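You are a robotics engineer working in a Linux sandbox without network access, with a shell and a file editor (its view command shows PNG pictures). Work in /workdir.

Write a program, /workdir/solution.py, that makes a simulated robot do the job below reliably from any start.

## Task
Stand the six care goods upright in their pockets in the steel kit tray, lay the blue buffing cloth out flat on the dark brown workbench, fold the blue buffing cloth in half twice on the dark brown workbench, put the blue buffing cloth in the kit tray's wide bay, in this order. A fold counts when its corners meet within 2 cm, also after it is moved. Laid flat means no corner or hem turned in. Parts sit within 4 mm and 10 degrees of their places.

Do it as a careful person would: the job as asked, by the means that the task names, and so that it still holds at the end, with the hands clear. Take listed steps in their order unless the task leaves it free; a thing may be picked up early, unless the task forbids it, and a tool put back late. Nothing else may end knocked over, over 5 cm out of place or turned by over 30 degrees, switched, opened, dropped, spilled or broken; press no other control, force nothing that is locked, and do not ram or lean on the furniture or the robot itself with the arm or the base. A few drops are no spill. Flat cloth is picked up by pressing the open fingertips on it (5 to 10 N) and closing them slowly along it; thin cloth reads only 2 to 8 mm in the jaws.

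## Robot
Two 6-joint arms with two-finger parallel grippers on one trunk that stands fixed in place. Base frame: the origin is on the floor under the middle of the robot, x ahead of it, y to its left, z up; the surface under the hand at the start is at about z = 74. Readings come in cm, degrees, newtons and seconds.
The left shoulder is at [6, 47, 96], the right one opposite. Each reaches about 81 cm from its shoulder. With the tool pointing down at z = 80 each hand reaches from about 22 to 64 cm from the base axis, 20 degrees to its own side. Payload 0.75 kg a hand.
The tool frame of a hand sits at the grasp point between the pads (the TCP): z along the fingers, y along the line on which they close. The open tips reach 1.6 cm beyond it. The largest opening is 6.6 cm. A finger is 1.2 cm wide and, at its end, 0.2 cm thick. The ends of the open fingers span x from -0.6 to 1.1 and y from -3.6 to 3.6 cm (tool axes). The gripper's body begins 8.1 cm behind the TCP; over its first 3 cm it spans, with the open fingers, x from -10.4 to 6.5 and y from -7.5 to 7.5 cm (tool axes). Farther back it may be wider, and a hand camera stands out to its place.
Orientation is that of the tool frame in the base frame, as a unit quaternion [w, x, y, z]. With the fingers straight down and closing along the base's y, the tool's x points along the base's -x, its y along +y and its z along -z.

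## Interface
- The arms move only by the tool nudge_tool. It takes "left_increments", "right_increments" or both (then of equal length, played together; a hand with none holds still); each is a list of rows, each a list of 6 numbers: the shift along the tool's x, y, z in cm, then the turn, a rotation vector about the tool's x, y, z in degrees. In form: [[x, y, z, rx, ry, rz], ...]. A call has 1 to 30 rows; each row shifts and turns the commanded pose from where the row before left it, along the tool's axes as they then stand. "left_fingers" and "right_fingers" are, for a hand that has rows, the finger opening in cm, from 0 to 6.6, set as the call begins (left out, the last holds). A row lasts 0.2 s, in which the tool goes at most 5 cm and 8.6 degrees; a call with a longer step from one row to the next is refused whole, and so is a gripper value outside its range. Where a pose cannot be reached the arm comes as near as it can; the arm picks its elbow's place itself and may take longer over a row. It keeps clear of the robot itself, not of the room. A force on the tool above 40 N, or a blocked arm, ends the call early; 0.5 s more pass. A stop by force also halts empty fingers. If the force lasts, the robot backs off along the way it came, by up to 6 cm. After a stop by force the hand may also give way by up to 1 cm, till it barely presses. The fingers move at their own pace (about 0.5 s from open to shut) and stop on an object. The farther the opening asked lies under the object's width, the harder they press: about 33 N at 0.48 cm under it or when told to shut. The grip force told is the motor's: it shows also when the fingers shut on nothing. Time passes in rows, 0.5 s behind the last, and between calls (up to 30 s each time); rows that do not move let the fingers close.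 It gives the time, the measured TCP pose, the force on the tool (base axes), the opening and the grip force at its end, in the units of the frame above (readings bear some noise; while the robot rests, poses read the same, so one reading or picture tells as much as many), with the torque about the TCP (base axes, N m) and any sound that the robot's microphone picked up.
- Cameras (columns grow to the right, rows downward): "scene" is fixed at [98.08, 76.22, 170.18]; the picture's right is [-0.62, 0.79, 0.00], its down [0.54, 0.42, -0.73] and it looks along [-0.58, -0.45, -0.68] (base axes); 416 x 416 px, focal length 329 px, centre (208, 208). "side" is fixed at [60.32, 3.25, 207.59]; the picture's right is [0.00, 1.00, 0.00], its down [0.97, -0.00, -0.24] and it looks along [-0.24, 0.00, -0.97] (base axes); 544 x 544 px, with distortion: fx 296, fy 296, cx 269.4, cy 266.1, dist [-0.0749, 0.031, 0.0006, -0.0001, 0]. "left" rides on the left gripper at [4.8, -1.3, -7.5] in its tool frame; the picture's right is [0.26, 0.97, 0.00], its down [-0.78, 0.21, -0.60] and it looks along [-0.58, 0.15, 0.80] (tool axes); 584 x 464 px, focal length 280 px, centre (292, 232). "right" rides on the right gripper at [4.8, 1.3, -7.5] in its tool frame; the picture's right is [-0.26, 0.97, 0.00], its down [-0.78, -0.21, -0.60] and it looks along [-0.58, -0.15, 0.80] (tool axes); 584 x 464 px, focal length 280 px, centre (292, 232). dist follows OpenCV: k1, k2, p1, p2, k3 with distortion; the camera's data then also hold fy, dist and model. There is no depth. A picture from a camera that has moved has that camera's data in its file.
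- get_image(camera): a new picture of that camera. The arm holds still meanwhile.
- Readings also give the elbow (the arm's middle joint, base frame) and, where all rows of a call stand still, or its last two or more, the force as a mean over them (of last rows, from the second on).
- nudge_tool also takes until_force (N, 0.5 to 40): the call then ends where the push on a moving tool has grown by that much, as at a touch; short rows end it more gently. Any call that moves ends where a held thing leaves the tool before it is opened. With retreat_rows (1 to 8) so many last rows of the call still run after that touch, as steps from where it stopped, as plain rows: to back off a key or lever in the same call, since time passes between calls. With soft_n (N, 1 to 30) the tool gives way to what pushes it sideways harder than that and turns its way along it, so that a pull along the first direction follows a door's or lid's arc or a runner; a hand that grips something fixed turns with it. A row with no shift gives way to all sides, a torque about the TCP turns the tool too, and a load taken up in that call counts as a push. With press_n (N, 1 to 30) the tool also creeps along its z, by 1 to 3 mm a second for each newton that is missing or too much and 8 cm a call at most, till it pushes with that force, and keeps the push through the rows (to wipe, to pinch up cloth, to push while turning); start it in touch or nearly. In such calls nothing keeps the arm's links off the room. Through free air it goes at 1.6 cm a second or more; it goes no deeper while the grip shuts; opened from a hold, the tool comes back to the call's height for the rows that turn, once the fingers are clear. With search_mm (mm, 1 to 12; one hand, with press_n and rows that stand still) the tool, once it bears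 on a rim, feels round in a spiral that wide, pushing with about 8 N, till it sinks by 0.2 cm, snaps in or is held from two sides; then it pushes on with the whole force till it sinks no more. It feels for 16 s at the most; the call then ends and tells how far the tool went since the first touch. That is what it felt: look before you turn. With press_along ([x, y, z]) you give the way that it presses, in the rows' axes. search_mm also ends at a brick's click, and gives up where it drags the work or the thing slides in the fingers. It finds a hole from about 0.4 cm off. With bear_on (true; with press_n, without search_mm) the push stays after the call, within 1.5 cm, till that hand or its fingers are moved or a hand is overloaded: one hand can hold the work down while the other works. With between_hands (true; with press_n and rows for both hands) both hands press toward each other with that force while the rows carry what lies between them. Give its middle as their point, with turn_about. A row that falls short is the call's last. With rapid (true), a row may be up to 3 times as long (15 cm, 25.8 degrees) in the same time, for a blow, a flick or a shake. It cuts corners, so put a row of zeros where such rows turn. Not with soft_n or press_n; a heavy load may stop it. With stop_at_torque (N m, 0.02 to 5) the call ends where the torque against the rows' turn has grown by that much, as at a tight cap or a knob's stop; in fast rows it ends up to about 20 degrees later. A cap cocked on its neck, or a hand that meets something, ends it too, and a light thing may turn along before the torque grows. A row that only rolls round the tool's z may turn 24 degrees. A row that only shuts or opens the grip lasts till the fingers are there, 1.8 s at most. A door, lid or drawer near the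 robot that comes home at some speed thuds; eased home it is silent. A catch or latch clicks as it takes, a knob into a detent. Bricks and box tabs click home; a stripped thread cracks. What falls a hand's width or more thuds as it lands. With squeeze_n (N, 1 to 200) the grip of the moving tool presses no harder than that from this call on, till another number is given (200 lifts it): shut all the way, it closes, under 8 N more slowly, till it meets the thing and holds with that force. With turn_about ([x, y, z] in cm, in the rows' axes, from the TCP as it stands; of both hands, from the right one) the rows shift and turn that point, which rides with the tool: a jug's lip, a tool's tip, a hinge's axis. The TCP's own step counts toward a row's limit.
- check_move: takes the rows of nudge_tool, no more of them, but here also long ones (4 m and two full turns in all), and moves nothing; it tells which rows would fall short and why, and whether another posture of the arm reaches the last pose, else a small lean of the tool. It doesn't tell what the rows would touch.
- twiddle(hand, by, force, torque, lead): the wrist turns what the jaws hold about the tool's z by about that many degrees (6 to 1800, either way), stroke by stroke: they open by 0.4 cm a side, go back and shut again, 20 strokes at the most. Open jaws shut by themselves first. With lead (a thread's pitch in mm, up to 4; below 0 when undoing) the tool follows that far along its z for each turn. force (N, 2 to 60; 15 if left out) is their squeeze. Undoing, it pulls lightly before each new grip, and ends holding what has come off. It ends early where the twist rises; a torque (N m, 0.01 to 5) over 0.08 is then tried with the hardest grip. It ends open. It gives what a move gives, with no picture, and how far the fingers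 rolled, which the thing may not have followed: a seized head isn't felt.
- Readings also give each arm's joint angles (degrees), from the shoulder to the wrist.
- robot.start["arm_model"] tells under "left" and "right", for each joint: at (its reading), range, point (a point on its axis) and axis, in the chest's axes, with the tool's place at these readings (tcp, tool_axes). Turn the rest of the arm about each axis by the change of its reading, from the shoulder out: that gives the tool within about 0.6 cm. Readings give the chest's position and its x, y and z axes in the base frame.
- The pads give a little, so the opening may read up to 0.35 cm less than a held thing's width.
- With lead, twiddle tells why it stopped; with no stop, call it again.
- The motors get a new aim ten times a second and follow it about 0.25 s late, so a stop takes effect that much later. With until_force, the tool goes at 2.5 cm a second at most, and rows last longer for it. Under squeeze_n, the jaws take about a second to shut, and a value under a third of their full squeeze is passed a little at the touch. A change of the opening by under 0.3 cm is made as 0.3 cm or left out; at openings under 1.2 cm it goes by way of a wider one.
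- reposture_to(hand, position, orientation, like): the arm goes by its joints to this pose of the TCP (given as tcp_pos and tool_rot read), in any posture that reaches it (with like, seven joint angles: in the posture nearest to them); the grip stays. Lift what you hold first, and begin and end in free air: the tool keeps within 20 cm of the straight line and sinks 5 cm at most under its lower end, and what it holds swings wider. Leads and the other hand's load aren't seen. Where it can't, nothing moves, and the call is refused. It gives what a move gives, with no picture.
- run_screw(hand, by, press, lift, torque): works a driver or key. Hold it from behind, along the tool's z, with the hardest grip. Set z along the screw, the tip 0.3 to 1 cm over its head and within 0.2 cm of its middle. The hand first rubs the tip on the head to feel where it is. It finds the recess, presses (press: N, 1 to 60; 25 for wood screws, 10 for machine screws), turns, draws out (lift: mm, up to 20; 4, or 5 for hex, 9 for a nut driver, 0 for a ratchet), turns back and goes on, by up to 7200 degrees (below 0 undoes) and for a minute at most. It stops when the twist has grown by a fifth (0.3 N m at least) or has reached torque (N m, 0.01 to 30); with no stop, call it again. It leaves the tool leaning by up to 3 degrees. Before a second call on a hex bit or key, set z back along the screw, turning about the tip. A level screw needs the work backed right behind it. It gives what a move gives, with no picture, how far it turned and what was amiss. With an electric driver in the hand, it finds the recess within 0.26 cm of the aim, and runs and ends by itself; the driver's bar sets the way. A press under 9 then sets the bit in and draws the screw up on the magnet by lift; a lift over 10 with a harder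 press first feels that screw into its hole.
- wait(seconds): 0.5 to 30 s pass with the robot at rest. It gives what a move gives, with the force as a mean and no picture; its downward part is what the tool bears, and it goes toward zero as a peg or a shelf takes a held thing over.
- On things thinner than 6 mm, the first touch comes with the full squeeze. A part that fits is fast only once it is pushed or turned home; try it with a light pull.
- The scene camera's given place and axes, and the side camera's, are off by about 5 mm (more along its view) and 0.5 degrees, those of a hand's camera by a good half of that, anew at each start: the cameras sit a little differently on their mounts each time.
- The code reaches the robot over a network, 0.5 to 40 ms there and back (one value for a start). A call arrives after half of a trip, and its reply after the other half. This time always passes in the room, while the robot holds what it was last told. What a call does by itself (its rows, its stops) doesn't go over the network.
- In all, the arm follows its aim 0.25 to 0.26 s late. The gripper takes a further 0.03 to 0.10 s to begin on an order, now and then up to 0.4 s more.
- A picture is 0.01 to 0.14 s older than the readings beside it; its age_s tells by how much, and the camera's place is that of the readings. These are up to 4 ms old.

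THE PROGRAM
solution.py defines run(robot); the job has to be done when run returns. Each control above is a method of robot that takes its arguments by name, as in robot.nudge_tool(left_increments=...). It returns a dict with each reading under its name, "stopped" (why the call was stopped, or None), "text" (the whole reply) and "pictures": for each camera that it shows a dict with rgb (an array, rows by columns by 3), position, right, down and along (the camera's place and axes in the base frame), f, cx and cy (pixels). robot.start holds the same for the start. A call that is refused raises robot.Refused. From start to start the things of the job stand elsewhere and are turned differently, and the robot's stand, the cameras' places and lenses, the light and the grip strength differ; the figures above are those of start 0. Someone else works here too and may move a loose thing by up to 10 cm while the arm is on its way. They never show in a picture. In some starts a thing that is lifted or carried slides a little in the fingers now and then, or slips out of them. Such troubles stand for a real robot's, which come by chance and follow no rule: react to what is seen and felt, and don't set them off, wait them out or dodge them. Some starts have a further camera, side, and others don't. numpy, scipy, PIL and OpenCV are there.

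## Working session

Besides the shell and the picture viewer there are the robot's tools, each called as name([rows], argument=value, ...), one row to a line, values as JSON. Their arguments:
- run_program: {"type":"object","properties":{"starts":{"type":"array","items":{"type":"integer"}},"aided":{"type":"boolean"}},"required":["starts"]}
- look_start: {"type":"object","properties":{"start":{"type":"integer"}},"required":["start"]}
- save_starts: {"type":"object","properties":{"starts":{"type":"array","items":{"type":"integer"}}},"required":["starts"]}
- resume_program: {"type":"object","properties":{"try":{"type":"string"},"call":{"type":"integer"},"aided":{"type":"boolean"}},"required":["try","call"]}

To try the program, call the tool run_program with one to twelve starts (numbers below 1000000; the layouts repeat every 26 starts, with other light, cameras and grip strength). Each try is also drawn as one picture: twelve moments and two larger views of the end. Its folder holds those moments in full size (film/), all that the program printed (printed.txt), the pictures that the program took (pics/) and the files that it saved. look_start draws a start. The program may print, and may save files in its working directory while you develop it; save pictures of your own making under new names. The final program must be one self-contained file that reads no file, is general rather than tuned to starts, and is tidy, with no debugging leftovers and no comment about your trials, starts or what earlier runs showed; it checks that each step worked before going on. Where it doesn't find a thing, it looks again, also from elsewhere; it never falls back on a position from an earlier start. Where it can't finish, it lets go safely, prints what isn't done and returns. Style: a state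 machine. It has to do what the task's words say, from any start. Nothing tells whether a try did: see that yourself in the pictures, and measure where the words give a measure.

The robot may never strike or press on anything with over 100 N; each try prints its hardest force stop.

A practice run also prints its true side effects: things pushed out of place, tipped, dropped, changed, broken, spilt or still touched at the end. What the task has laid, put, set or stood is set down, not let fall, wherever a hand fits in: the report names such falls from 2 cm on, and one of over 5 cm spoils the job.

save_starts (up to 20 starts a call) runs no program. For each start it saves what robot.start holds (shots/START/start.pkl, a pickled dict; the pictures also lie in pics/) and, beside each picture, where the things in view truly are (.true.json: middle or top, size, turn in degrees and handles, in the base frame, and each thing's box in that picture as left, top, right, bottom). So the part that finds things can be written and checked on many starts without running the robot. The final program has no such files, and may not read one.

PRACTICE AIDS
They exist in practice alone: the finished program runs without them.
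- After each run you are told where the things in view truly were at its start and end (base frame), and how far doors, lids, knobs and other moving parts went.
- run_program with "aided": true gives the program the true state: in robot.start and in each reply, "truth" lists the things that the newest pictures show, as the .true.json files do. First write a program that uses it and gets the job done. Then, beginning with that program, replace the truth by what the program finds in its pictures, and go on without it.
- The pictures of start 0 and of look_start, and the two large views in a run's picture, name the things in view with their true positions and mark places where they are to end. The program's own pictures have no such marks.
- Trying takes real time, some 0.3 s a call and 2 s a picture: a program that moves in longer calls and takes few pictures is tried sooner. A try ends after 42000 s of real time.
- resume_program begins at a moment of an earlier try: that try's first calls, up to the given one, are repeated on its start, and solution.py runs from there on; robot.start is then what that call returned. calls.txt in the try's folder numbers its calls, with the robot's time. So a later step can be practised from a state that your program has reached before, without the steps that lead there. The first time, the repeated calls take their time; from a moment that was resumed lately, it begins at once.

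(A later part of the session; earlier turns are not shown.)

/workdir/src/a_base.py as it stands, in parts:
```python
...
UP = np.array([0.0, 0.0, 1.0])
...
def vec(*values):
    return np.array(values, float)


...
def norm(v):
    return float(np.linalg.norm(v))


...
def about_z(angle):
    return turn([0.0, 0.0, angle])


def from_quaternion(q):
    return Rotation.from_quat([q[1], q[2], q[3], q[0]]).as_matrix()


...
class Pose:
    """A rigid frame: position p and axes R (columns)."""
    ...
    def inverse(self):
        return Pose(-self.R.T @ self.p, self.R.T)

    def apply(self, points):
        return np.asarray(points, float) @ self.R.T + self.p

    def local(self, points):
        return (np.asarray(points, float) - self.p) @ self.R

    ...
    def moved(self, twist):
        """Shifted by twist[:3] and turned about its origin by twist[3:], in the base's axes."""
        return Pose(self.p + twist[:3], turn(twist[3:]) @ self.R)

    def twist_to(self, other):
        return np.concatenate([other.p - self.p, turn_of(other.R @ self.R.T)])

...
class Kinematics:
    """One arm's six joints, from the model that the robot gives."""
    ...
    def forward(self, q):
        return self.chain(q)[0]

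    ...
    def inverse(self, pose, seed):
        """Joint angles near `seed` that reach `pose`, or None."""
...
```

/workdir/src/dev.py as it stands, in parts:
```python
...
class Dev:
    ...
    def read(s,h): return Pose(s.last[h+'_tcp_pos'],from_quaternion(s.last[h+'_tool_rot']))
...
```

run_program(starts=[0,3,11], aided=true)

```text
start 0: the program ran to its end; ended at 189 s after 163 calls; force stops 0; side effects: none; picture: runs/004_start0/film.png
truly, at the start (base frame, cm): steel kit tray middle [37.7, 28.3, 75.4], turned -89.0 degrees; polish bottle middle [71.0, 24.2, 78.4], turned 74.0 degrees; wax jar middle [64.0, 8.4, 76.0], turned -42.0 degrees; buffing bar middle [55.3, 13.3, 77.1], turned 36.0 degrees; buffing bar middle [54.8, 23.4, 77.1], turned -102.0 degrees; scouring block middle [55.6, 37.2, 76.3], turned 131.0 degrees; hand brush middle [70.7, 30.9, 76.5], turned 80.0 degrees; blue buffing cloth middle [49.4, -6.0, 76.5], its own corners [[50.0, -12.0, 74.1], [58.5, -14.7, 74.1], [51.9, -13.3, 77.6], [42.6, 1.6, 74.1]], 17% lying open; dark brown workbench top [60.0, -30.5, 74.0], turned -90.0 degrees; kit tray's wide bay top [37.8, 24.8, 74.4], turned -89.0 degrees
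truly, at the end (base frame, cm): steel kit tray middle [37.7, 28.3, 75.4], turned -89.0 degrees; polish bottle middle [71.0, 24.2, 78.4], turned 74.0 degrees; wax jar middle [64.0, 8.4, 76.0], turned -42.0 degrees; buffing bar middle [55.3, 13.3, 77.1], turned 36.0 degrees; buffing bar middle [54.8, 23.4, 77.1], turned -102.0 degrees; scouring block middle [55.6, 37.2, 76.3], turned 131.0 degrees; hand brush middle [70.7, 30.9, 76.5], turned 80.0 degrees; blue buffing cloth middle [49.4, -6.0, 76.5], its own corners [[50.0, -12.0, 74.1], [58.5, -14.7, 74.1], [51.9, -13.3, 77.6], [42.6, 1.6, 74.1]], 17% lying open; dark brown workbench top [60.0, -30.5, 74.0], turned -90.0 degrees; kit tray's wide bay top [37.8, 24.8, 74.4], turned -89.0 degrees
[ 0.06  0.12 -0.76  0.46  1.49  0.  ]
1 [-0.43  0.06 -0.51  0.27  0.52  0.07] None
2 [-0.05  0.13 -0.45  0.38  1.58  0.13] None
3 [-0.27  0.16 -0.3   0.49  1.14 -0.22] None
4 [-0.36  0.12 -0.59 -0.03  0.99  0.19] None
5 [-0.47 -0.09 -0.52  0.33  0.96  0.06] None
6 [-0.4   0.31 -0.7   0.33  1.08  0.09] None
7 [-0.27  0.4  -0.58  0.33  1.1  -0.1 ] None
8 [-0.27 -0.11 -0.25  0.12  0.56 -0.06] None
9 [-0.56 -0.01 -0.58  0.36  0.97  0.07] None
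10 [-0.15  0.06 -0.4  -0.05  1.14  0.47] None
11 [-0.54  0.35 -0.46  0.16  1.29 -0.26] None
12 [-0.26 -0.15 -0.17  0.07  0.51  0.41] None
13 [-0.1   0.05 -0.03  0.07  0.35 -0.22] None
14 [-0.57  0.23 -0.44  0.07  0.66  0.28] None
15 [-0.51  0.11 -0.28  0.52  0.87  0.22] None
16 [-0.19  0.24 -0.57  0.21  1.13 -0.22] None
17 [-0.56  0.06 -0.23  0.16  0.97  0.36] None
18 [-0.3   0.37 -0.44  0.65  0.92 -0.07] None
19 [-0.58  0.04 -0.14  0.32  0.61  0.08] None
20 [-0.18  0.01  0.05  0.19  0.24 -0.12] None
21 [-0.35  0.26 -0.39 -0.01  0.49 -0.04] None
22 [-0.61  0.45 -0.24  0.14  1.01 -0.05] None
23 [-0.24 -0.22 -0.17 -0.65  0.69  0.4 ] None
24 [-0.19  0.11 -0.09 -0.02  0.57 -0.41] None
25 [-0.47 -0.   -0.23 -0.16  0.89  0.86] None
26 [-0.58  0.41 -0.31  0.11  0.83  0.16] None
27 [-0.24  0.26 -0.34  0.57  0.67  0.94] None
28 [-0.36 -0.03 -0.15  0.5   0.92  0.14] None
29 [-0.43  0.22 -0.37  0.35  0.8  -0.07] None
30 [-0.11  0.24 -0.1  -0.02  0.33  1.08] None
31 [-0.23  0.13  0.05  0.41 -0.01  0.34] None
32 [-0.14  0.15 -0.29  0.16  0.64 -0.09] None
33 [-0.52  0.12 -0.48  0.63  0.7  -0.55] None
34 [-0.62  0.05 -0.42  0.58  0.78 -0.61] None
35 [-0.21  0.06  0.12 -0.11  0.46  0.31] None
36 [-0.22 -0.08 -0.01  0.16  0.46  0.33] None
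37 [-0.68  0.24 -0.46  0.7   1.    0.24] None
38 [-0.53  0.29 -0.32  0.26  0.71  0.79] None
39 [-0.52 -0.23 -0.29 -0.32  0.75  0.49] None
40 [-0.68  0.21 -0.34  0.02  0.67  0.52] None
41 [-0.21  0.09 -0.15  0.29  0.32 -0.  ] None
42 [-0.76  0.26 -0.42  0.12  0.84  0.95] None
43 [-0.34  0.45 -0.27  0.5   0.77  0.25] None
44 [-0.62 -0.08 -0.3   0.09  0.96  0.48] None
45 [-0.45  0.3  -0.42  0.33  0.77  0.13] None

start 3: the program ran to its end; ended at 189 s after 163 calls; force stops 0; side effects: none; picture: runs/004_start3/film.png
truly, at the start (base frame, cm): steel kit tray middle [41.6, 50.3, 75.4], turned 177.0 degrees; polish bottle middle [72.2, 30.2, 78.4], turned -132.0 degrees; wax jar middle [66.9, 23.3, 76.0], turned -173.0 degrees; buffing bar middle [62.7, 61.3, 77.1], turned 64.0 degrees; buffing bar middle [54.7, 25.8, 77.1], turned 13.0 degrees; scouring block middle [67.2, 43.8, 76.3], turned -131.0 degrees; hand brush middle [61.5, 32.6, 76.5], turned -6.0 degrees; blue buffing cloth middle [41.3, 8.2, 76.2], its own corners [[43.1, 2.5, 74.2], [51.8, 2.3, 74.1], [44.2, 1.3, 76.5], [34.8, 19.5, 75.3]], 21% lying open; dark brown workbench top [60.0, -10.5, 74.0], turned -90.0 degrees; kit tray's wide bay top [38.1, 50.5, 74.4], turned 177.0 degrees; washer middle [70.8, -14.7, 76.0], turned -90.0 degrees; sleeve nut middle [72.8, -12.5, 76.3], turned 36.0 degrees
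truly, at the end (base frame, cm): steel kit tray middle [41.6, 50.3, 75.4], turned 177.0 degrees; polish bottle middle [72.2, 30.2, 78.4], turned -132.0 degrees; wax jar middle [66.9, 23.3, 76.0], turned -173.0 degrees; buffing bar middle [62.7, 61.3, 77.1], turned 64.0 degrees; buffing bar middle [54.7, 25.8, 77.1], turned 13.0 degrees; scouring block middle [67.2, 43.8, 76.3], turned -131.0 degrees; hand brush middle [61.5, 32.6, 76.5], turned -6.0 degrees; blue buffing cloth middle [41.3, 8.2, 76.2], its own corners [[43.1, 2.5, 74.2], [51.8, 2.3, 74.1], [44.2, 1.3, 76.5], [34.8, 19.5, 75.3]], 21% lying open; dark brown workbench top [60.0, -10.5, 74.0], turned -90.0 degrees; kit tray's wide bay top [38.1, 50.5, 74.4], turned 177.0 degrees; sleeve nut middle [88.9, 44.0, 82.7], turned -90.0 degrees; sleeve nut middle [88.9, 44.0, 93.5], turned -90.0 degrees; washer middle [89.9, 44.0, 93.0], turned -90.0 degrees; washer middle [70.8, -14.7, 76.0], turned -90.0 degrees; sleeve nut middle [72.8, -12.5, 76.3], turned 36.0 degrees
[-0.45 -0.25 -0.71 -0.46  1.26  0.  ]
1 [-0.51  0.15 -0.78  0.06  1.3   0.23] None
2 [-0.12 -0.06 -0.32  0.17  0.67  0.04] None
3 [-0.41  0.1  -0.78 -0.29  1.02 -0.06] None
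4 [-0.51  0.25 -0.76 -0.04  1.26 -0.27] None
5 [-0.39  0.27 -0.77  0.01  1.15 -0.26] None
6 [-0.19 -0.07 -0.39 -0.13  0.5  -0.22] None
7 [-0.3   0.04 -0.99  0.2   1.51  0.47] None
8 [-0.07  0.13 -1.16 -0.48  1.84  0.56] None
9 [-0.61  0.3  -0.62 -0.15  1.49 -0.03] None
10 [-0.42 -0.35 -0.58 -0.48  1.08  0.25] None
11 [-0.09 -0.13 -0.46 -0.3   1.24 -0.93] None
12 [-0.47  0.22 -0.75 -0.23  0.91  0.07] None
13 [-0.49 -0.02 -0.65  0.17  1.36  0.55] None
14 [-0.25 -0.01 -1.07 -0.24  1.8  -0.1 ] None
15 [-0.5  -0.32 -0.64 -0.13  1.19  0.5 ] None
16 [-0.33  0.31 -0.78  0.22  1.2  -0.33] None
17 [-0.37 -0.2  -0.75  0.22  1.06  0.28] None
18 [-0.59 -0.21 -0.43 -0.2   1.11  0.37] None
19 [-0.36  0.22 -0.67 -0.26  0.89  0.12] None
20 [-0.5   0.39 -0.46 -0.08  1.15 -0.05] None
21 [-0.44 -0.38 -0.49 -0.67  1.16  0.27] None
22 [-0.24  0.18 -0.41 -0.26  0.97 -0.04] None
23 [-0.53  0.1  -0.44 -0.33  1.1   0.94] None
24 [-0.58  0.11 -0.67 -0.21  1.36 -0.09] None
25 [-0.14  0.19 -1.46  0.44  1.89  0.78] None
26 [-0.31  0.32 -0.77 -0.14  0.93  0.21] None
27 [ 0.04  0.07 -0.94 -0.11  1.49 -0.19] None
28 [-0.1   0.19 -0.39 -0.07  0.68  0.79] None
29 [-0.57 -0.24 -0.4  -0.    1.08  0.09] None
30 [-0.17  0.3  -0.83 -0.2   1.34 -0.08] None
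31 [-0.55  0.3  -0.65  0.14  0.74  0.09] None
32 [-0.5  -0.19 -0.7   0.16  1.19 -0.77] None
33 [-0.27 -0.17 -0.11 -0.05  0.1   0.31] None
34 [-0.2  -0.22 -0.69 -0.3   1.12  0.08] None
35 [-0.77  0.12 -0.58  0.02  1.17 -0.15] None
36 [-0.64  0.22 -0.43 -0.55  0.93  0.96] None
37 [-0.47 -0.25 -0.44 -0.44  1.16  0.47] None
38 [-0.55  0.03 -0.71 -0.43  1.23  0.1 ] None
39 [-0.16  0.1  -0.66 -0.13  1.35  0.23] None
40 [-0.5   0.13 -0.59 -0.19  0.95  0.6 ] None
41 [-0.57  0.3  -0.52  0.29  1.07  0.18] None
42 [-0.63 -0.18 -0.51  0.18  1.15  0.34] None
43 [-0.59  0.1  -0.45 -0.15  1.22  0.07] None
44 [-0.65 -0.09 -0.62 -0.    1.37 -0.38] None
45 [-0.46 -0.16 -1.28 -0.08  2.15  0.55] None

start 11: the program ran to its end; ended at 189 s after 163 calls; force stops 0; side effects: none; picture: runs/004_start11/film.png
truly, at the start (base frame, cm): steel kit tray middle [35.2, 26.6, 75.4], turned 89.0 degrees; polish bottle middle [55.7, 31.2, 78.4], turned -7.0 degrees; wax jar middle [73.6, 27.3, 76.0], turned 126.0 degrees; buffing bar middle [56.3, 37.1, 77.1], turned -38.0 degrees; buffing bar middle [56.0, -4.4, 77.1], turned 176.0 degrees; scouring block middle [71.3, 12.1, 76.3], turned -107.0 degrees; hand brush middle [48.9, -3.8, 76.5], turned 165.0 degrees; blue buffing cloth middle [33.3, -7.9, 76.3], its own corners [[33.4, -14.1, 74.1], [41.2, -18.3, 74.3], [36.6, -11.7, 79.5], [24.8, 1.3, 74.1]], 20% lying open; dark brown workbench top [55.0, -35.5, 74.0], turned -90.0 degrees; kit tray's wide bay top [35.3, 30.1, 74.4], turned 89.0 degrees
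truly, at the end (base frame, cm): steel kit tray middle [35.2, 26.6, 75.4], turned 89.0 degrees; polish bottle middle [55.7, 31.2, 78.4], turned -7.0 degrees; wax jar middle [73.6, 27.3, 76.0], turned 126.0 degrees; buffing bar middle [56.3, 37.1, 77.1], turned -38.0 degrees; buffing bar middle [56.0, -4.4, 77.1], turned 176.0 degrees; scouring block middle [71.3, 12.1, 76.3], turned -107.0 degrees; hand brush middle [48.9, -3.8, 76.5], turned 165.0 degrees; blue buffing cloth middle [33.3, -7.9, 76.3], its own corners [[33.4, -14.1, 74.1], [41.2, -18.3, 74.3], [36.6, -11.7, 79.5], [24.8, 1.3, 74.1]], 20% lying open; dark brown workbench top [55.0, -35.5, 74.0], turned -90.0 degrees; kit tray's wide bay top [35.3, 30.1, 74.4], turned 89.0 degrees
[ 0.07  0.09 -0.68  0.46  1.49  0.11]
1 [-0.23  0.41 -0.83  0.66  0.85  0.1 ] None
2 [-0.01  0.01 -1.37  1.67  1.39  0.39] None
3 [-0.12  0.08 -0.75  1.17  0.74 -0.11] None
4 [-0.31  0.14 -0.84  0.7   0.64  0.09] None
5 [-0.48  0.07 -0.74  0.85  0.89  0.4 ] None
6 [-0.18  0.45 -0.92  0.68  1.01 -0.14] None
7 [-0.02  0.42 -0.92  1.01  0.75 -0.19] None
8 [-0.39  0.1  -1.13  1.06  1.23 -0.8 ] None
9 [-0.4   0.11 -1.55  1.08  1.75  0.32] None
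10 [ 0.14  0.15 -0.79  1.16  1.11  0.72] None
11 [-0.26  0.6  -0.55  0.78  1.05 -0.35] None
12 [-0.28  0.03 -0.5   0.82  1.19  0.17] None
13 [-0.24  0.56 -0.61  0.78  0.67 -0.1 ] None
14 [-0.31  0.22 -0.99  1.08  1.2   0.31] None
15 [-0.28  0.59 -0.47  0.78  1.02 -0.1 ] None
16 [-0.27  0.06 -0.71  0.86  1.17  0.46] None
17 [ 0.03  0.41 -0.85  0.87  0.78 -0.23] None
18 [-0.02  0.12 -0.34  0.38  0.08  0.26] None
19 [-0.31  0.2  -0.61  0.96  0.75  0.22] None
20 [-0.35  0.42 -0.51  0.8   0.34 -0.37] None
21 [-0.17  0.74 -0.55  0.81  0.85 -0.05] None
22 [ 0.01  0.15 -0.2   0.44  0.5   0.46] None
23 [-0.48  0.46 -0.54  0.63  0.59  0.09] None
24 [-0.3   0.72 -0.63  0.69  0.8  -0.2 ] None
25 [-0.48  0.04 -0.85  0.85  2.06  0.07] None
26 [-0.15  0.57 -0.62  0.92  0.91 -0.07] None
27 [-0.08  0.59 -0.57  0.89  0.82  0.9 ] None
28 [-0.3   0.15 -0.24  0.68  0.43  0.4 ] None
29 [-0.04  0.37 -0.87  0.97  1.01 -0.11] None
30 [-0.5   0.33 -0.63  0.96  0.67 -0.96] None
31 [-0.55  0.2  -0.64  1.06  0.89 -1.03] None
32 [-0.33  0.06 -0.21  0.1   0.31  0.31] None
33 [-0.03  0.34 -0.5   0.86  0.55  1.1 ] None
34 [-0.54  0.29 -0.57  0.94  0.81 -0.88] None
35 [-0.33  0.09 -0.16  0.45  0.84 -0.03] None
36 [-0.57  0.62 -0.51  0.3   0.9   0.26] None
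37 [-0.6   0.22 -1.18  1.25  1.63  0.31] None
38 [-0.11  0.62 -0.66  1.13  1.12  0.1 ] None
39 [-0.31  0.02 -0.6   0.73  0.94  0.17] None
40 [-0.32  0.43 -0.59  0.81  1.19 -0.24] None
41 [-0.27  0.13 -0.29  0.43  0.54 -0.43] None
42 [-0.24  0.41 -1.03  1.2   1.36  1.17] None
43 [-0.08  0.44 -0.57  0.81  1.12  0.77] None
44 [ 0.03  0.3  -1.17  1.36  1.41  0.04] None
45 [-0.08  0.01 -1.42  1.5   1.53 -0.36] None
```

```bash
cd /workdir; python3 -c "import matplotlib" ; cat > an.py <<'E'
import sys,pickle
sys.path.insert(0,'src')
from a_base import *
np.set_printoptions(linewidth=200,suppress=True,precision=2)
def load(d):
    st,log=pickle.load(open(f'runs/{d}/log.pkl','rb'))
    chest=Pose(st['chest position'],np.array(st['chest axes']).T)
    K={h:Kinematics(st['arm_model'][h],chest) for h in('left','right')}
    return st,log,K
def rd(r,h): return Pose(r[h+'_tcp_pos'],from_quaternion(r[h+'_tool_rot']))
E
cat > /tmp/a.py <<'E'
from an import *
st,log,K=load('004_start0');k=K['left']
for e in log:
    if e['kind']!='move':continue
    q=np.array(e['r']['left_joint angles'])[k.used]
    qc=k.inverse(Pose(*e['cmd']),q)
    if e['tag'] in('hy2',) or (e['tag']=='view' and np.random.rand()<0.3):
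        print(e['tag'],np.array(e['cmd'][0]),Pose(*e['cmd']).twist_to(rd(e['r'],'left'))[:3],'q',q,'q-qc',q-qc,'fk',k.forward(q).twist_to(rd(e['r'],'left'))[:3],e['r']['left_wrist_force'])
E
PYTHONPATH=. python3 /tmp/a.py
```

```text
Traceback (most recent call last):
  File "<string>", line 1, in <module>
    import matplotlib
ModuleNotFoundError: No module named 'matplotlib'
Traceback (most recent call last):
  File "/tmp/a.py", line 1, in <module>
    from an import *
  File "/workdir/an.py", line 3, in <module>
    from a_base import *
  File "/workdir/src/a_base.py", line 1, in <module>
    import cv2
ModuleNotFoundError: No module named 'cv2'
```

```bash
cd /workdir; echo $PYTHONPATH; cp /tmp/a.py t.py; python3 t.py
```

```text
hy2 [ 37.7  36.3 100.3] [-0.18 -0.07 -1.03] q [ 18.8  -2.4 105.8   0.2  78.2  18.7] q-qc [ 0.15  1.19  0.6   0.19 -0.22  0.09] fk [-0.02  0.03 -0.03] [1.2, 0.2, -0.5]
hy2 [ 37.7  36.3 100.6] [-0.36  0.   -1.24] q [ 18.8  -2.5 105.8   0.2  78.7  18.7] q-qc [ 0.15  1.2   1.06  0.19 -0.29  0.09] fk [-0.03  0.05 -0.01] [0.6, -0.1, -1.5]
hy2 [ 37.7  36.3 100.9] [-0.31 -0.03 -1.3 ] q [ 18.8  -2.5 105.4   0.2  79.2  18.7] q-qc [ 0.15  1.3   1.12  0.19 -0.36  0.09] fk [0.01 0.02 0.03] [-0.4, -0.3, -1.4]
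hy2 [ 37.7  36.3 101.2] [-0.39  0.02 -1.3 ] q [ 18.8  -2.8 105.1   0.2  79.8  18.7] q-qc [ 0.15  1.1   1.29  0.19 -0.33  0.09] fk [ 0.02  0.04 -0.  ] [-0.3, -0.7, -1.2]
hy2 [ 37.7  36.3 101.5] [-0.33 -0.01 -1.25] q [ 18.8  -2.8 104.5   0.2  80.4  18.7] q-qc [ 0.15  1.2   1.17  0.19 -0.3   0.09] fk [0.01 0.03 0.04] [0.8, -0.1, 0.0]
hy2 [ 37.7  36.3 101.8] [-0.32 -0.01 -1.29] q [ 18.7  -2.9 104.    0.2  80.9  18.7] q-qc [ 0.05  1.19  1.15  0.19 -0.37  0.09] fk [-0.04 -0.01 -0.01] [-0.2, -0.6, -1.2]
hy2 [ 37.7  36.3 101.5] [-0.28 -0.02 -0.97] q [ 18.8  -2.9 104.    0.2  80.8  18.7] q-qc [0.15 1.1  0.67 0.19 0.1  0.09] fk [-0.01  0.05  0.01] [0.6, -0.4, -0.2]
hy2 [ 37.7  36.3 101.2] [-0.12 -0.1  -0.69] q [ 18.8  -2.9 104.    0.2  80.3  18.7] q-qc [0.15 1.   0.19 0.19 0.17 0.09] fk [-0.01  0.02 -0.01] [0.9, -0.6, 0.4]
hy2 [ 37.7  36.3 100.9] [-0.09 -0.09 -0.51] q [ 18.8  -2.9 104.3   0.2  79.8  18.7] q-qc [0.15 0.9  0.02 0.19 0.24 0.09] fk [-0.02  0.05  0.03] [1.5, -0.2, 0.0]
hy2 [ 37.7  36.3 100.6] [-0.09 -0.08 -0.49] q [ 18.8  -2.9 104.8   0.2  79.2  18.7] q-qc [0.15 0.8  0.06 0.19 0.21 0.09] fk [-0.    0.05  0.01] [1.1, 0.4, 1.1]
hy2 [ 37.7  36.3 100.3] [-0.01 -0.09 -0.29] q [ 18.8  -2.9 105.    0.2  78.7  18.7] q-qc [ 0.15  0.69 -0.2   0.19  0.28  0.09] fk [-0.    0.07  0.01] [0.4, -0.5, 1.6]
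hy2 [ 37.7  36.3 100. ] [-0.07 -0.11 -0.33] q [ 18.7  -2.9 105.7   0.2  78.   18.7] q-qc [0.05 0.58 0.05 0.19 0.14 0.09] fk [-0.01 -0.03  0.03] [1.7, -0.3, 0.3]
hy2 [37.7 36.3 99.7] [-0.08 -0.09 -0.27] q [ 18.7  -2.9 106.2   0.2  77.5  18.7] q-qc [0.05 0.45 0.1  0.19 0.21 0.09] fk [ 0.04 -0.03  0.04] [0.8, -0.1, 1.0]
hy2 [37.7 36.3 99.4] [-0.11 -0.06 -0.23] q [ 18.7  -2.9 106.7   0.2  76.8  18.7] q-qc [0.05 0.32 0.16 0.19 0.08 0.09] fk [0.   0.   0.04] [0.8, 0.0, 1.7]
hy2 [37.7 36.3 99.1] [-0.02 -0.08 -0.25] q [ 18.7  -2.7 107.    0.2  76.2  18.7] q-qc [0.05 0.39 0.02 0.19 0.05 0.09] fk [ 0.02  0.   -0.01] [0.4, -0.4, 1.0]
hy2 [37.7 36.3 98.8] [-0.09 -0.05 -0.22] q [ 18.7  -2.7 107.5   0.2  75.7  18.7] q-qc [0.05 0.25 0.09 0.19 0.12 0.09] fk [ 0.01  0.01 -0.03] [1.5, -0.4, 1.0]
hy2 [37.7 36.3 98.5] [-0.11 -0.05 -0.24] q [ 18.7  -2.5 108.    0.2  75.1  18.7] q-qc [0.05 0.31 0.16 0.19 0.09 0.09] fk [0.01 0.01 0.02] [-0.2, -0.4, 1.6]
hy2 [37.7 36.3 98.2] [-0.1  -0.05 -0.25] q [ 18.7  -2.4 108.4   0.2  74.5  18.6] q-qc [ 0.05  0.26  0.14  0.19  0.06 -0.01] fk [ 0.01  0.01 -0.03] [0.2, 0.1, 0.9]
hy2 [37.7 36.3 98.5] [-0.22 -0.03 -0.53] q [ 18.7  -2.4 108.4   0.2  74.8  18.6] q-qc [ 0.05  0.41  0.56  0.19 -0.21 -0.01] fk [-0.01 -0.   -0.01] [0.1, -0.1, 0.0]
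hy2 [37.7 36.3 98.8] [-0.37  0.04 -0.82] q [ 18.7  -2.3 108.4   0.2  75.4  18.6] q-qc [ 0.05  0.65  0.99  0.19 -0.18 -0.01] fk [0.03 0.   0.05] [-0.1, 0.1, -0.6]
hy2 [37.7 36.3 99.1] [-0.32  0.02 -0.84] q [ 18.7  -2.3 107.8   0.2  76.   18.6] q-qc [ 0.05  0.79  0.82  0.19 -0.15 -0.01] fk [0.   0.01 0.03] [-0.6, 0.2, -0.1]
hy2 [37.7 36.3 99.4] [-0.32  0.04 -0.95] q [ 18.7  -2.3 107.4   0.2  76.6  18.6] q-qc [ 0.05  0.92  0.86  0.19 -0.12 -0.01] fk [0.02 0.02 0.02] [-0.6, -0.1, -0.9]
hy2 [37.7 36.3 99.7] [-0.36  0.08 -1.12] q [ 18.7  -2.3 107.2   0.2  77.1  18.6] q-qc [ 0.05  1.05  1.1   0.19 -0.19 -0.01] fk [0.05 0.04 0.04] [-0.3, -0.7, -1.1]
hy2 [ 37.7  36.3 100. ] [-0.35  0.04 -1.23] q [ 18.7  -2.4 106.8   0.2  77.5  18.6] q-qc [ 0.05  1.07  1.15  0.19 -0.36 -0.01] fk [ 0.01  0.02 -0.03] [-0.4, -0.1, -1.2]
view [41.88 35.46 88.47] [-0.43  0.06 -0.51] q [18.  33.4 82.8 -0.2 97.7 11.2] q-qc [ 0.02  0.13  1.12  0.08 -0.65  0.15] fk [-0.03 -0.03  0.02] [-2.1, 0.9, -0.4]
view [37.54 35.25 88.64] [-0.57  0.23 -0.44] q [ 17.2  16.3 106.2   5.4  76.5 -35.8] q-qc [-0.2  -0.17  1.44  0.14 -0.69 -0.02] fk [-0.01 -0.02  0.01] [-2.0, 0.5, -0.1]
view [34.06 35.73 90.73] [-0.19  0.24 -0.57] q [ 21.5  -1.8 124.1   0.2  58.9  -0.3] q-qc [-0.38  0.83  0.29  0.21  0.04 -0.69] fk [ 0.01  0.   -0.01] [1.5, -0.7, -0.4]
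view [36.87 35.68 89.26] [-0.61  0.45 -0.24] q [ 19.6   3.4 120.2   0.3  58.   10.3] q-qc [-0.49 -0.34  1.01  0.18  0.32 -0.67] fk [-0.01  0.   -0.  ] [-2.1, 0.7, 0.4]
view [37.95 33.71 89.28] [-0.58  0.41 -0.31] q [ 22.2   5.9 117.1   0.3  57.8  39.5] q-qc [-0.38 -0.33  1.28  0.27 -0.18 -0.36] fk [0.01 0.01 0.05] [-1.3, 0.6, -0.3]
view [39.08 29.17 93.39] [-0.24  0.26 -0.34] q [ 39.4  23.6  89.1 -21.5  94.6 -76.7] q-qc [-0.28  0.41  0.32  0.28  0.42  0.61] fk [-0.02 -0.03 -0.  ] [-2.1, 2.6, 0.0]
view [33.37 36.22 98.82] [-0.43  0.22 -0.37] q [ 21.4 -10.5 116.3   0.1  75.2  20.8] q-qc [-0.11 -0.09  0.85  0.09  0.21 -0.28] fk [0.02 0.02 0.01] [-0.7, 0.5, -0.7]
view [39.55 32.83 95.88] [-0.62  0.05 -0.42] q [ 23.3   3.8 105.8  -0.1  71.4 138.5] q-qc [ 0.45 -0.16  0.98 -0.19  0.16 -0.06] fk [-0.02  0.03 -0.04] [-2.1, 1.0, -0.9]
view [38.94 33.89 87.23] [-0.21  0.06  0.12] q [ 21.6   9.5 115.6   0.3  55.2  75.7] q-qc [-0.09 -0.29  0.06  0.25  0.53  0.13] fk [-0.04  0.01 -0.03] [0.1, -0.8, 0.5]
view [27.16 42.95 92.06] [-0.22 -0.08 -0.01] q [ 12.8 -32.9 149.2  -2.5  47.1 -62.2] q-qc [ 0.66 -0.03  0.02 -0.55  0.61  1.26] fk [ 0.   -0.03  0.05] [2.0, -0.2, 0.4]
view [27.05 48.84 93.71] [-0.52 -0.23 -0.29] q [-36.  -18.5 141.8  34.4  72.6 -90.7] q-qc [-0.3  -0.43  1.05 -0.03  0.    0.28] fk [-0.03 -0.   -0.02] [-1.4, -0.3, -0.2]
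view [23.79 47.8  98.65] [-0.21  0.09 -0.15] q [-23.4 -39.3 140.   18.6  75.9 -83.8] q-qc [-0.04 -0.13  0.32 -0.4   0.05 -0.04] fk [-0.    0.02  0.03] [0.5, 0.6, 0.4]
view [41.31 40.89 97.47] [-0.76  0.26 -0.42] q [   9.4    3.4  103.3    0.4   77.4 -119.9] q-qc [-0.23 -0.6   1.64  0.07 -0.1   0.57] fk [-0.    0.01  0.  ] [-1.9, 0.5, 0.3]
view [36.34 30.06 88.4 ] [-0.34  0.45 -0.27] q [ 37.   10.8 113.7 -15.8  63.3  82.3] q-qc [-0.29 -0.01  0.72  0.16  0.22 -0.24] fk [0.02 0.01 0.01] [-2.3, 2.0, 0.6]
```

```bash
cd /workdir; cat > src/b_cam.py <<'E'


# ---------------------------------------------------------------- cameras

class View:
    """A picture with its camera's pose (x right, y down, z along) and lens."""

    def __init__(self, picture):
        self.rgb = np.ascontiguousarray(picture["rgb"][:, :, :3], np.uint8)
        axes = np.column_stack([picture["right"], picture["down"], picture["along"]])
        self.pose = Pose(picture["position"], Rotation.from_matrix(axes).as_matrix())
        self.focal = vec(picture["f"], picture.get("fy", picture["f"]))
        self.centre = vec(picture["cx"], picture["cy"]) - 0.5
        self.dist = np.array(picture["dist"], float) if "dist" in picture else None
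        self.size = vec(self.rgb.shape[1], self.rgb.shape[0])

    def pixels(self, local):
        """Pixels of points given in the camera's frame."""
        depth = np.maximum(local[..., 2:], 0.5)
        flat = local[..., :2] / depth
        if self.dist is not None:
            k1, k2, p1, p2, k3 = self.dist
            flat = np.clip(flat, -1.5, 1.5)
            x, y = flat[..., 0], flat[..., 1]
            r2 = x * x + y * y
            gain = 1 + r2 * (k1 + r2 * (k2 + r2 * k3))
            flat = np.stack([x * gain + 2 * p1 * x * y + p2 * (r2 + 2 * x * x),
                             y * gain + 2 * p2 * x * y + p1 * (r2 + 2 * y * y)], -1)
        return np.where(local[..., 2:] > 0.5, flat * self.focal + self.centre, -1e4)

    def project(self, points):
        return self.pixels(self.pose.local(points))

    def rays(self, pixels):
        flat = (np.asarray(pixels, float).reshape(-1, 2) - self.centre) / self.focal
        if self.dist is not None:
            flat = cv2.undistortPoints(flat[:, None], np.eye(3), self.dist)[:, 0]
        return np.column_stack([flat, np.ones(len(flat))]) @ self.pose.R.T

    def on_level(self, pixels, z):
        """Where the pixels' rays meet the level plane at height z."""
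        rays = self.rays(pixels)
        return self.pose.p + rays * ((z - self.pose.p[2]) / np.minimum(rays[:, 2], -1e-3))[:, None]

    def shows(self, pixels, margin=2):
        return ((pixels >= margin) & (pixels <= self.size - 1 - margin)).all(-1)


def sample(image, pixels):
    """Values of an image at an array of pixels, interpolated."""
    pixels = np.asarray(pixels, np.float32)
    grid = pixels.reshape(-1, pixels.shape[-2], 2)
    values = cv2.remap(image, grid, None, cv2.INTER_LINEAR, borderMode=cv2.BORDER_CONSTANT)
    return values.reshape(pixels.shape[:-1] + image.shape[2:])
E
cat > an.py <<'E'
import sys,pickle,json,glob,os
for _f in sorted(glob.glob('/workdir/src/[a-z]_*.py')): exec(compile(open(_f).read(),_f,'exec'))
np.set_printoptions(linewidth=200,suppress=True,precision=2)
def load(d):
    st,log=pickle.load(open(f'runs/{d}/log.pkl','rb'))
    chest=Pose(st['chest position'],np.array(st['chest axes']).T)
    K={h:Kinematics(st['arm_model'][h],chest) for h in('left','right')}
    return st,log,K
def rd(r,h): return Pose(r[h+'_tcp_pos'],from_quaternion(r[h+'_tool_rot']))
def shot(s):
    st=pickle.load(open(f'shots/{s}/start.pkl','rb')); th={}
    for f in sorted(glob.glob(f'shots/{s}/pics/*.true.json')):
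        for t in json.load(open(f))['things']: th[(t['name'],tuple(t.get('centre',t.get('top'))))]=t
    return st,list(th.values())
def named(th,n): return [t for t in th if t['name']==n]
def save(f,rgb): cv2.imwrite('v/'+f,np.ascontiguousarray(rgb[:,:,::-1]),[cv2.IMWRITE_JPEG_QUALITY,92])
def grid(ims,cols):
    ims=list(ims)
    while len(ims)%cols: ims.append(ims[0]*0)
    return np.vstack([np.hstack(ims[i:i+cols]) for i in range(0,len(ims),cols)])
E
cat > t.py <<'E'
from an import *
ims=[]
def rect(v,T):
    g=np.stack(np.meshgrid(np.arange(-16,0,.04),np.arange(-15,15,.04)),-1)
    P=T.apply(np.concatenate([g,np.full(g.shape[:2]+(1,),76.4)],-1))
    im=sample(v.rgb,v.project(P))
    for k in range(-15,16,5): cv2.line(im,(0,int((k+15)/.04)),(12,int((k+15)/.04)),(255,255,0),1)
    for k in range(-15,0,5): cv2.line(im,(int((k+16)/.04),0),(int((k+16)/.04),12),(255,255,0),1)
    return im
st,th=shot(4);t=named(th,'steel kit tray')[0];T=Pose(t['centre'][:2]+[0],about_z(t['yaw']))
ims.append(rect(View(st['pictures']['side']),T))
st,log,K=load('004_start0');t=named(st['truth'],'steel kit tray')[0];T=Pose(t['centre'][:2]+[0],about_z(t['yaw']))
pics=[e for e in log if e['kind']=='pic']
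for i in (4,10,24): ims.append(rect(View(pics[i]['pic']),T))
save('a.jpg',np.hstack(ims))
E
python3 t.py
```

```text
(no output)
```

View /workdir/v/a.jpg

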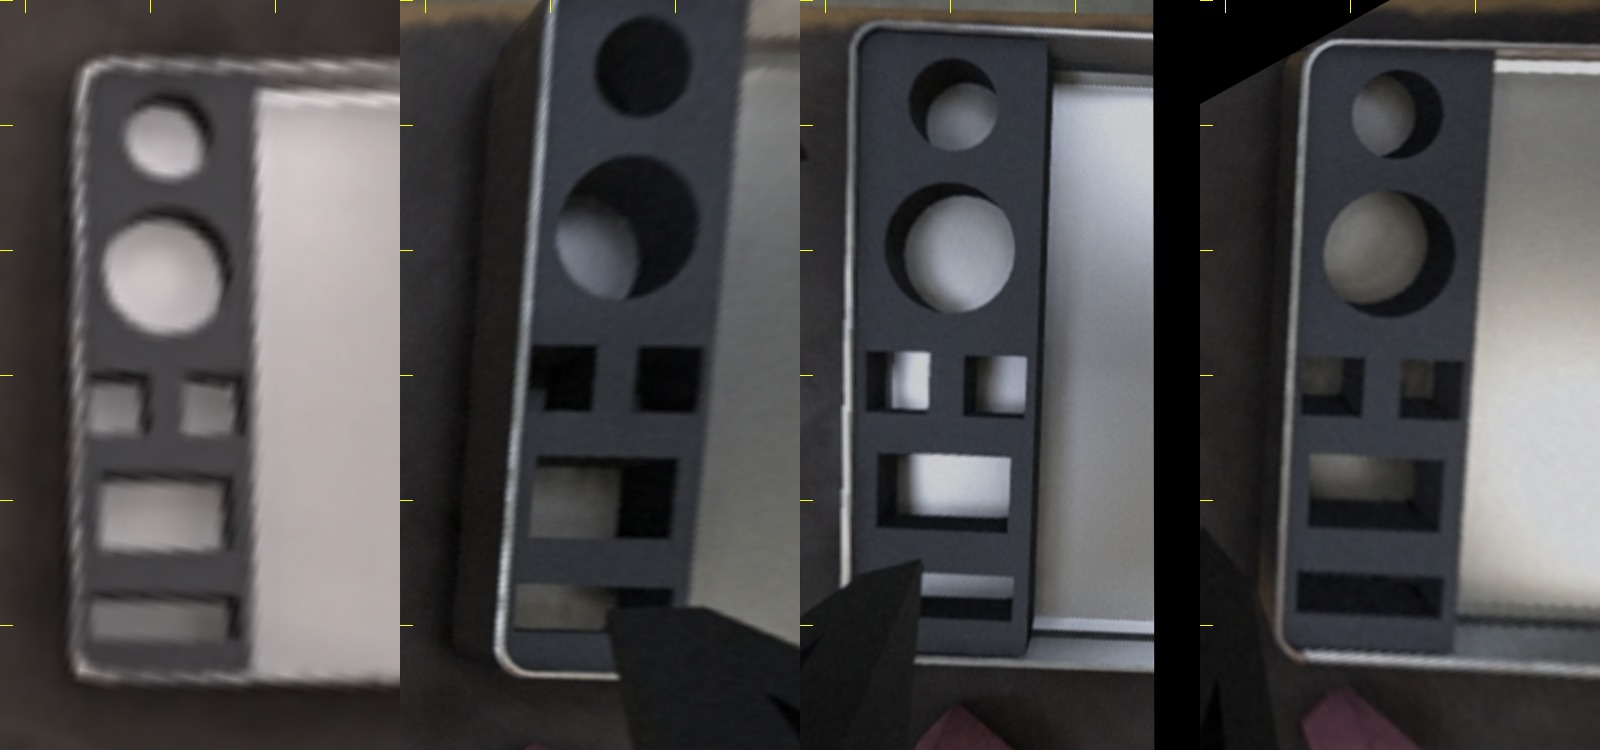

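```bash
cd /workdir; cat > fit1.py <<'E'
from an import *
ZT=76.4
G=dict(by=-9.6,br=1.75,jy=-4.2,jr=2.6,sy=1.1,sx=1.95,sw=1.24,ky=5.5,kl=2.65,kw=1.55,hy=9.7,hl=2.95,hw=0.95,edge=-6.0,cx=-9.5,zf=74.4)
def model(G,step=0.35):
    P=[];N=[];ID=[]
    def circ(c,r,i):
        a=np.linspace(0,2*np.pi,int(2*np.pi*(1.75 if i==0 else 2.6)/step),endpoint=False);n=np.c_[np.cos(a),np.sin(a)]
        P.append(c+r*n);N.append(-n);ID.extend([i]*len(a))
    def box(c,h,h0,i):
        for ax in(0,1):
            for sg in(-1,1):
                t=np.linspace(-.82,.82,int(2*h0[1-ax]/step))*h[1-ax]
                p=np.zeros((len(t),2));p[:,ax]=sg*h[ax];p[:,1-ax]=t;n=np.zeros_like(p);n[:,ax]=-sg
                P.append(c+p);N.append(n);ID.extend([i]*len(t))
    cx=G['cx']
    circ(vec(cx,G['by']),G['br'],0);circ(vec(cx,G['jy']),G['jr'],1)
    box(vec(cx-G['sx'],G['sy']),[G['sw']]*2,[1.24]*2,2);box(vec(cx+G['sx'],G['sy']),[G['sw']]*2,[1.24]*2,3)
    box(vec(cx,G['ky']),[G['kl'],G['kw']],[2.65,1.55],4);box(vec(cx,G['hy']),[G['hl'],G['hw']],[2.95,.95],5)
    t=np.arange(-11,11,step);P.append(np.c_[t*0+G['edge'],t]);N.append(np.c_[t*0+1,t*0]);ID.extend([6]*len(t))
    P=np.vstack(P);N=np.vstack(N)
    return np.c_[P,np.full(len(P),ZT)],np.c_[N,np.zeros(len(N))],np.array(ID)
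def finger_mask(v):
    m=np.zeros(v.rgb.shape[:2],np.uint8)
    cv2.fillPoly(m,[np.array([[0,162],[202,146],[202,195],[30,464],[0,464]]),np.array([[384,194],[584,275],[584,464],[400,464],[368,222]])],1)
    return m
def coarse(v,T,P,N,mask):
    res=0.12;xs=np.arange(-18,0,res);ys=np.arange(-18,18,res)
    g=np.stack(np.meshgrid(xs,ys),-1);px=v.project(T.apply(np.concatenate([g,np.full(g.shape[:2]+(1,),ZT)],-1)))
    L=cv2.GaussianBlur(np.log(v.rgb.astype(np.float32).mean(2)+8),(0,0),0.8)
    ok=cv2.erode(sample((1-mask).astype(np.uint8),px),np.ones((5,5),np.uint8))
    R=sample(L,px);gx=cv2.Sobel(R,-1,1,0)/8;gy=cv2.Sobel(R,-1,0,1)/8;m=np.hypot(gx,gy)+1e-6
    w=np.minimum(m/0.06,1)*ok;c2=cv2.GaussianBlur(w*(gx*gx-gy*gy)/m/m,(0,0),1.3);s2=cv2.GaussianBlur(w*2*gx*gy/m/m,(0,0),1.3)
    best=(-1,)
    for a in np.arange(-8,8.1,1.5):
      for sc in(0.92,0.96,1,1.04,1.08):
        Q=(P-vec(-9.5,0,0))@about_z(a).T*sc;n=N@about_z(a).T
        ix=np.round(Q[:,0]/res).astype(int)+45;iy=np.round(Q[:,1]/res).astype(int)+110
        tc=np.zeros((221,91),np.float32);ts=tc.copy();np.add.at(tc,(iy,ix),n[:,0]**2-n[:,1]**2);np.add.at(ts,(iy,ix),2*n[:,0]*n[:,1])
        S=cv2.matchTemplate(c2,tc,cv2.TM_CCORR)+cv2.matchTemplate(s2,ts,cv2.TM_CCORR)
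        _,mx,_,loc=cv2.minMaxLoc(S)
        if mx>best[0]:best=(mx,a,sc,xs[loc[0]+45],ys[loc[1]+110])
    mx,a,sc,x,y=best
    Q=(P-vec(-9.5,0,ZT))@about_z(a).T*sc+vec(x,y,ZT)
    return v.project(T.apply(Q))
def edges(v,L,mask,Pw,Nw,w):
    px=v.project(Pw);t=v.project(Pw+0.05*np.cross(Nw,UP))-px;t/=np.linalg.norm(t,axis=1)[:,None]+1e-9
    n=np.c_[-t[:,1],t[:,0]];n*=np.sign(((v.project(Pw+0.05*Nw)-px)*n).sum(1))[:,None]
    s=np.arange(-w-1,w+1.01,0.5);pr=px[:,None]+s[None,:,None]*n[:,None]
    I=sum(sample(L,pr+k*t[:,None]) for k in(-1,0,1))/3
    g=(I[:,2:]-I[:,:-2]);s=s[1:-1]
    wall=((v.project(Pw-2*UP)-px)*n).sum(1)
    mag=np.abs(g);mag=np.where((wall>3)[:,None],np.maximum(-g,0),mag)
    pk=(mag[:,1:-1]>=mag[:,:-2])&(mag[:,1:-1]>mag[:,2:])&(mag[:,1:-1]>0.045)
    sco=np.where(pk,np.minimum(mag[:,1:-1],0.12)*np.exp(-0.5*(s[1:-1]/w)**2)[None],0)
    j=sco.argmax(1)+1;i=np.arange(len(j))
    # refine on linear intensity
    E=np.exp(I);gl=np.abs(E[:,2:]-E[:,:-2]);off=np.zeros(len(j));ww=np.zeros(len(j))
    for k in range(-3,4):
        jj=np.clip(j+k,0,len(s)-1);off+=gl[i,jj]**2*s[jj];ww+=gl[i,jj]**2
    off/=ww+1e-9
    ok=(sco.max(1)>0)&v.shows(px,w+3)&(sample(mask,px[None])[0]==0)&~((wall>0.5)&(wall<4))
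    return px+off[:,None]*n,n,ok
def solve(v,Pw,e,n,prior,sig):
    base=v.pose
    def f(x):
        v.pose=base.moved(x);return np.r_[((v.project(Pw)-e)*n).sum(1)/sig,prior.twist_to(v.pose)/vec(3,3,3,10,10,10)]
    r=optimize.least_squares(f,np.zeros(6),loss='cauchy');v.pose=base.moved(r.x);return r.fun[:-6]*sig
if __name__=='__main__':
  out=[];ims=[]
  for d in('004_start0','004_start3','004_start11'):
    st,log,K=load(d);t=named(st['truth'],'steel kit tray')[0];T=Pose(t['centre'][:2]+[0],about_z(t['yaw']))
    P,N,ID=model(G);Pw=T.apply(P);Nw=N@T.R.T
    for e in log:
        if e['kind']!='pic':continue
        v=View(e['pic']);mask=finger_mask(v);prior=v.pose
        px=coarse(v,T,P,N,mask);ok=v.shows(px)
        solve(v,np.r_[Pw[ok],Pw[ok]],np.r_[px[ok],px[ok]],np.repeat(np.eye(2),ok.sum(),0),prior,10)
        L=cv2.GaussianBlur(np.log(v.rgb.astype(np.float32).mean(2)+8),(0,0),0.7)
        for w in(8,6,4,3,3):
            ee,n,ok=edges(v,L,mask,Pw,Nw,w);r=solve(v,Pw[ok],ee[ok],n[ok],prior,w/5)
        vis=v.shows(v.project(Pw),6).sum()
        out.append(dict(d=d,T=(T.p,T.R),pic=e['pic'],r=e['r'],pose=(v.pose.p,v.pose.R),good=(abs(r)<1).sum()/vis,n=(abs(r)<1).sum()))
        if len(out)%15==0:
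            im=v.rgb.copy()
            for p in v.project(Pw): cv2.circle(im,tuple(np.round(p).astype(int)),1,(0,255,0),-1)
            ims.append(im)
    print(d,np.array([o['good'] for o in out[-45:]]))
  pickle.dump(out,open('fit1.pkl','wb'));save('a.jpg',grid(ims[:6],3))
E
time python3 fit1.py
```

```text
004_start0 [0.63 0.67 0.71 0.76 0.8  0.73 0.89 0.74 0.74 0.86 0.74 0.82 0.92 0.53 0.65 0.74 0.78 0.82 0.68 0.74 0.83 0.71 0.88 0.84 0.87 0.76 0.8  0.77 0.67 0.59 0.74 0.66 0.8  0.82 0.79 0.86 0.58 0.59 0.92
 0.67 0.89 0.72 0.9  0.86 0.89]
004_start3 [0.74 0.86 0.74 0.51 0.74 0.82 0.62 0.6  0.78 0.76 0.94 0.66 0.7  0.76 0.74 0.75 0.9  0.83 0.63 0.73 0.98 0.84 0.87 0.53 0.8  0.77 0.53 0.53 0.65 0.86 0.75 0.85 0.74 0.93 0.5  0.74 0.95 0.64 0.94
 0.82 0.74 0.84 0.84 0.88 0.68]
004_start11 [0.79 0.78 0.71 0.49 0.83 0.79 0.86 0.71 0.57 0.65 0.76 0.77 0.6  0.71 0.73 0.68 0.87 0.81 0.61 0.62 0.64 0.87 0.81 0.82 0.69 0.64 0.61 0.62 0.76 0.89 0.9  0.77 0.84 0.68 0.96 0.45 0.72 0.81 0.85
 0.84 0.74 0.59 0.87 0.79 0.84]
real	0m36.988s
user	0m35.350s
sys	0m0.761s
```

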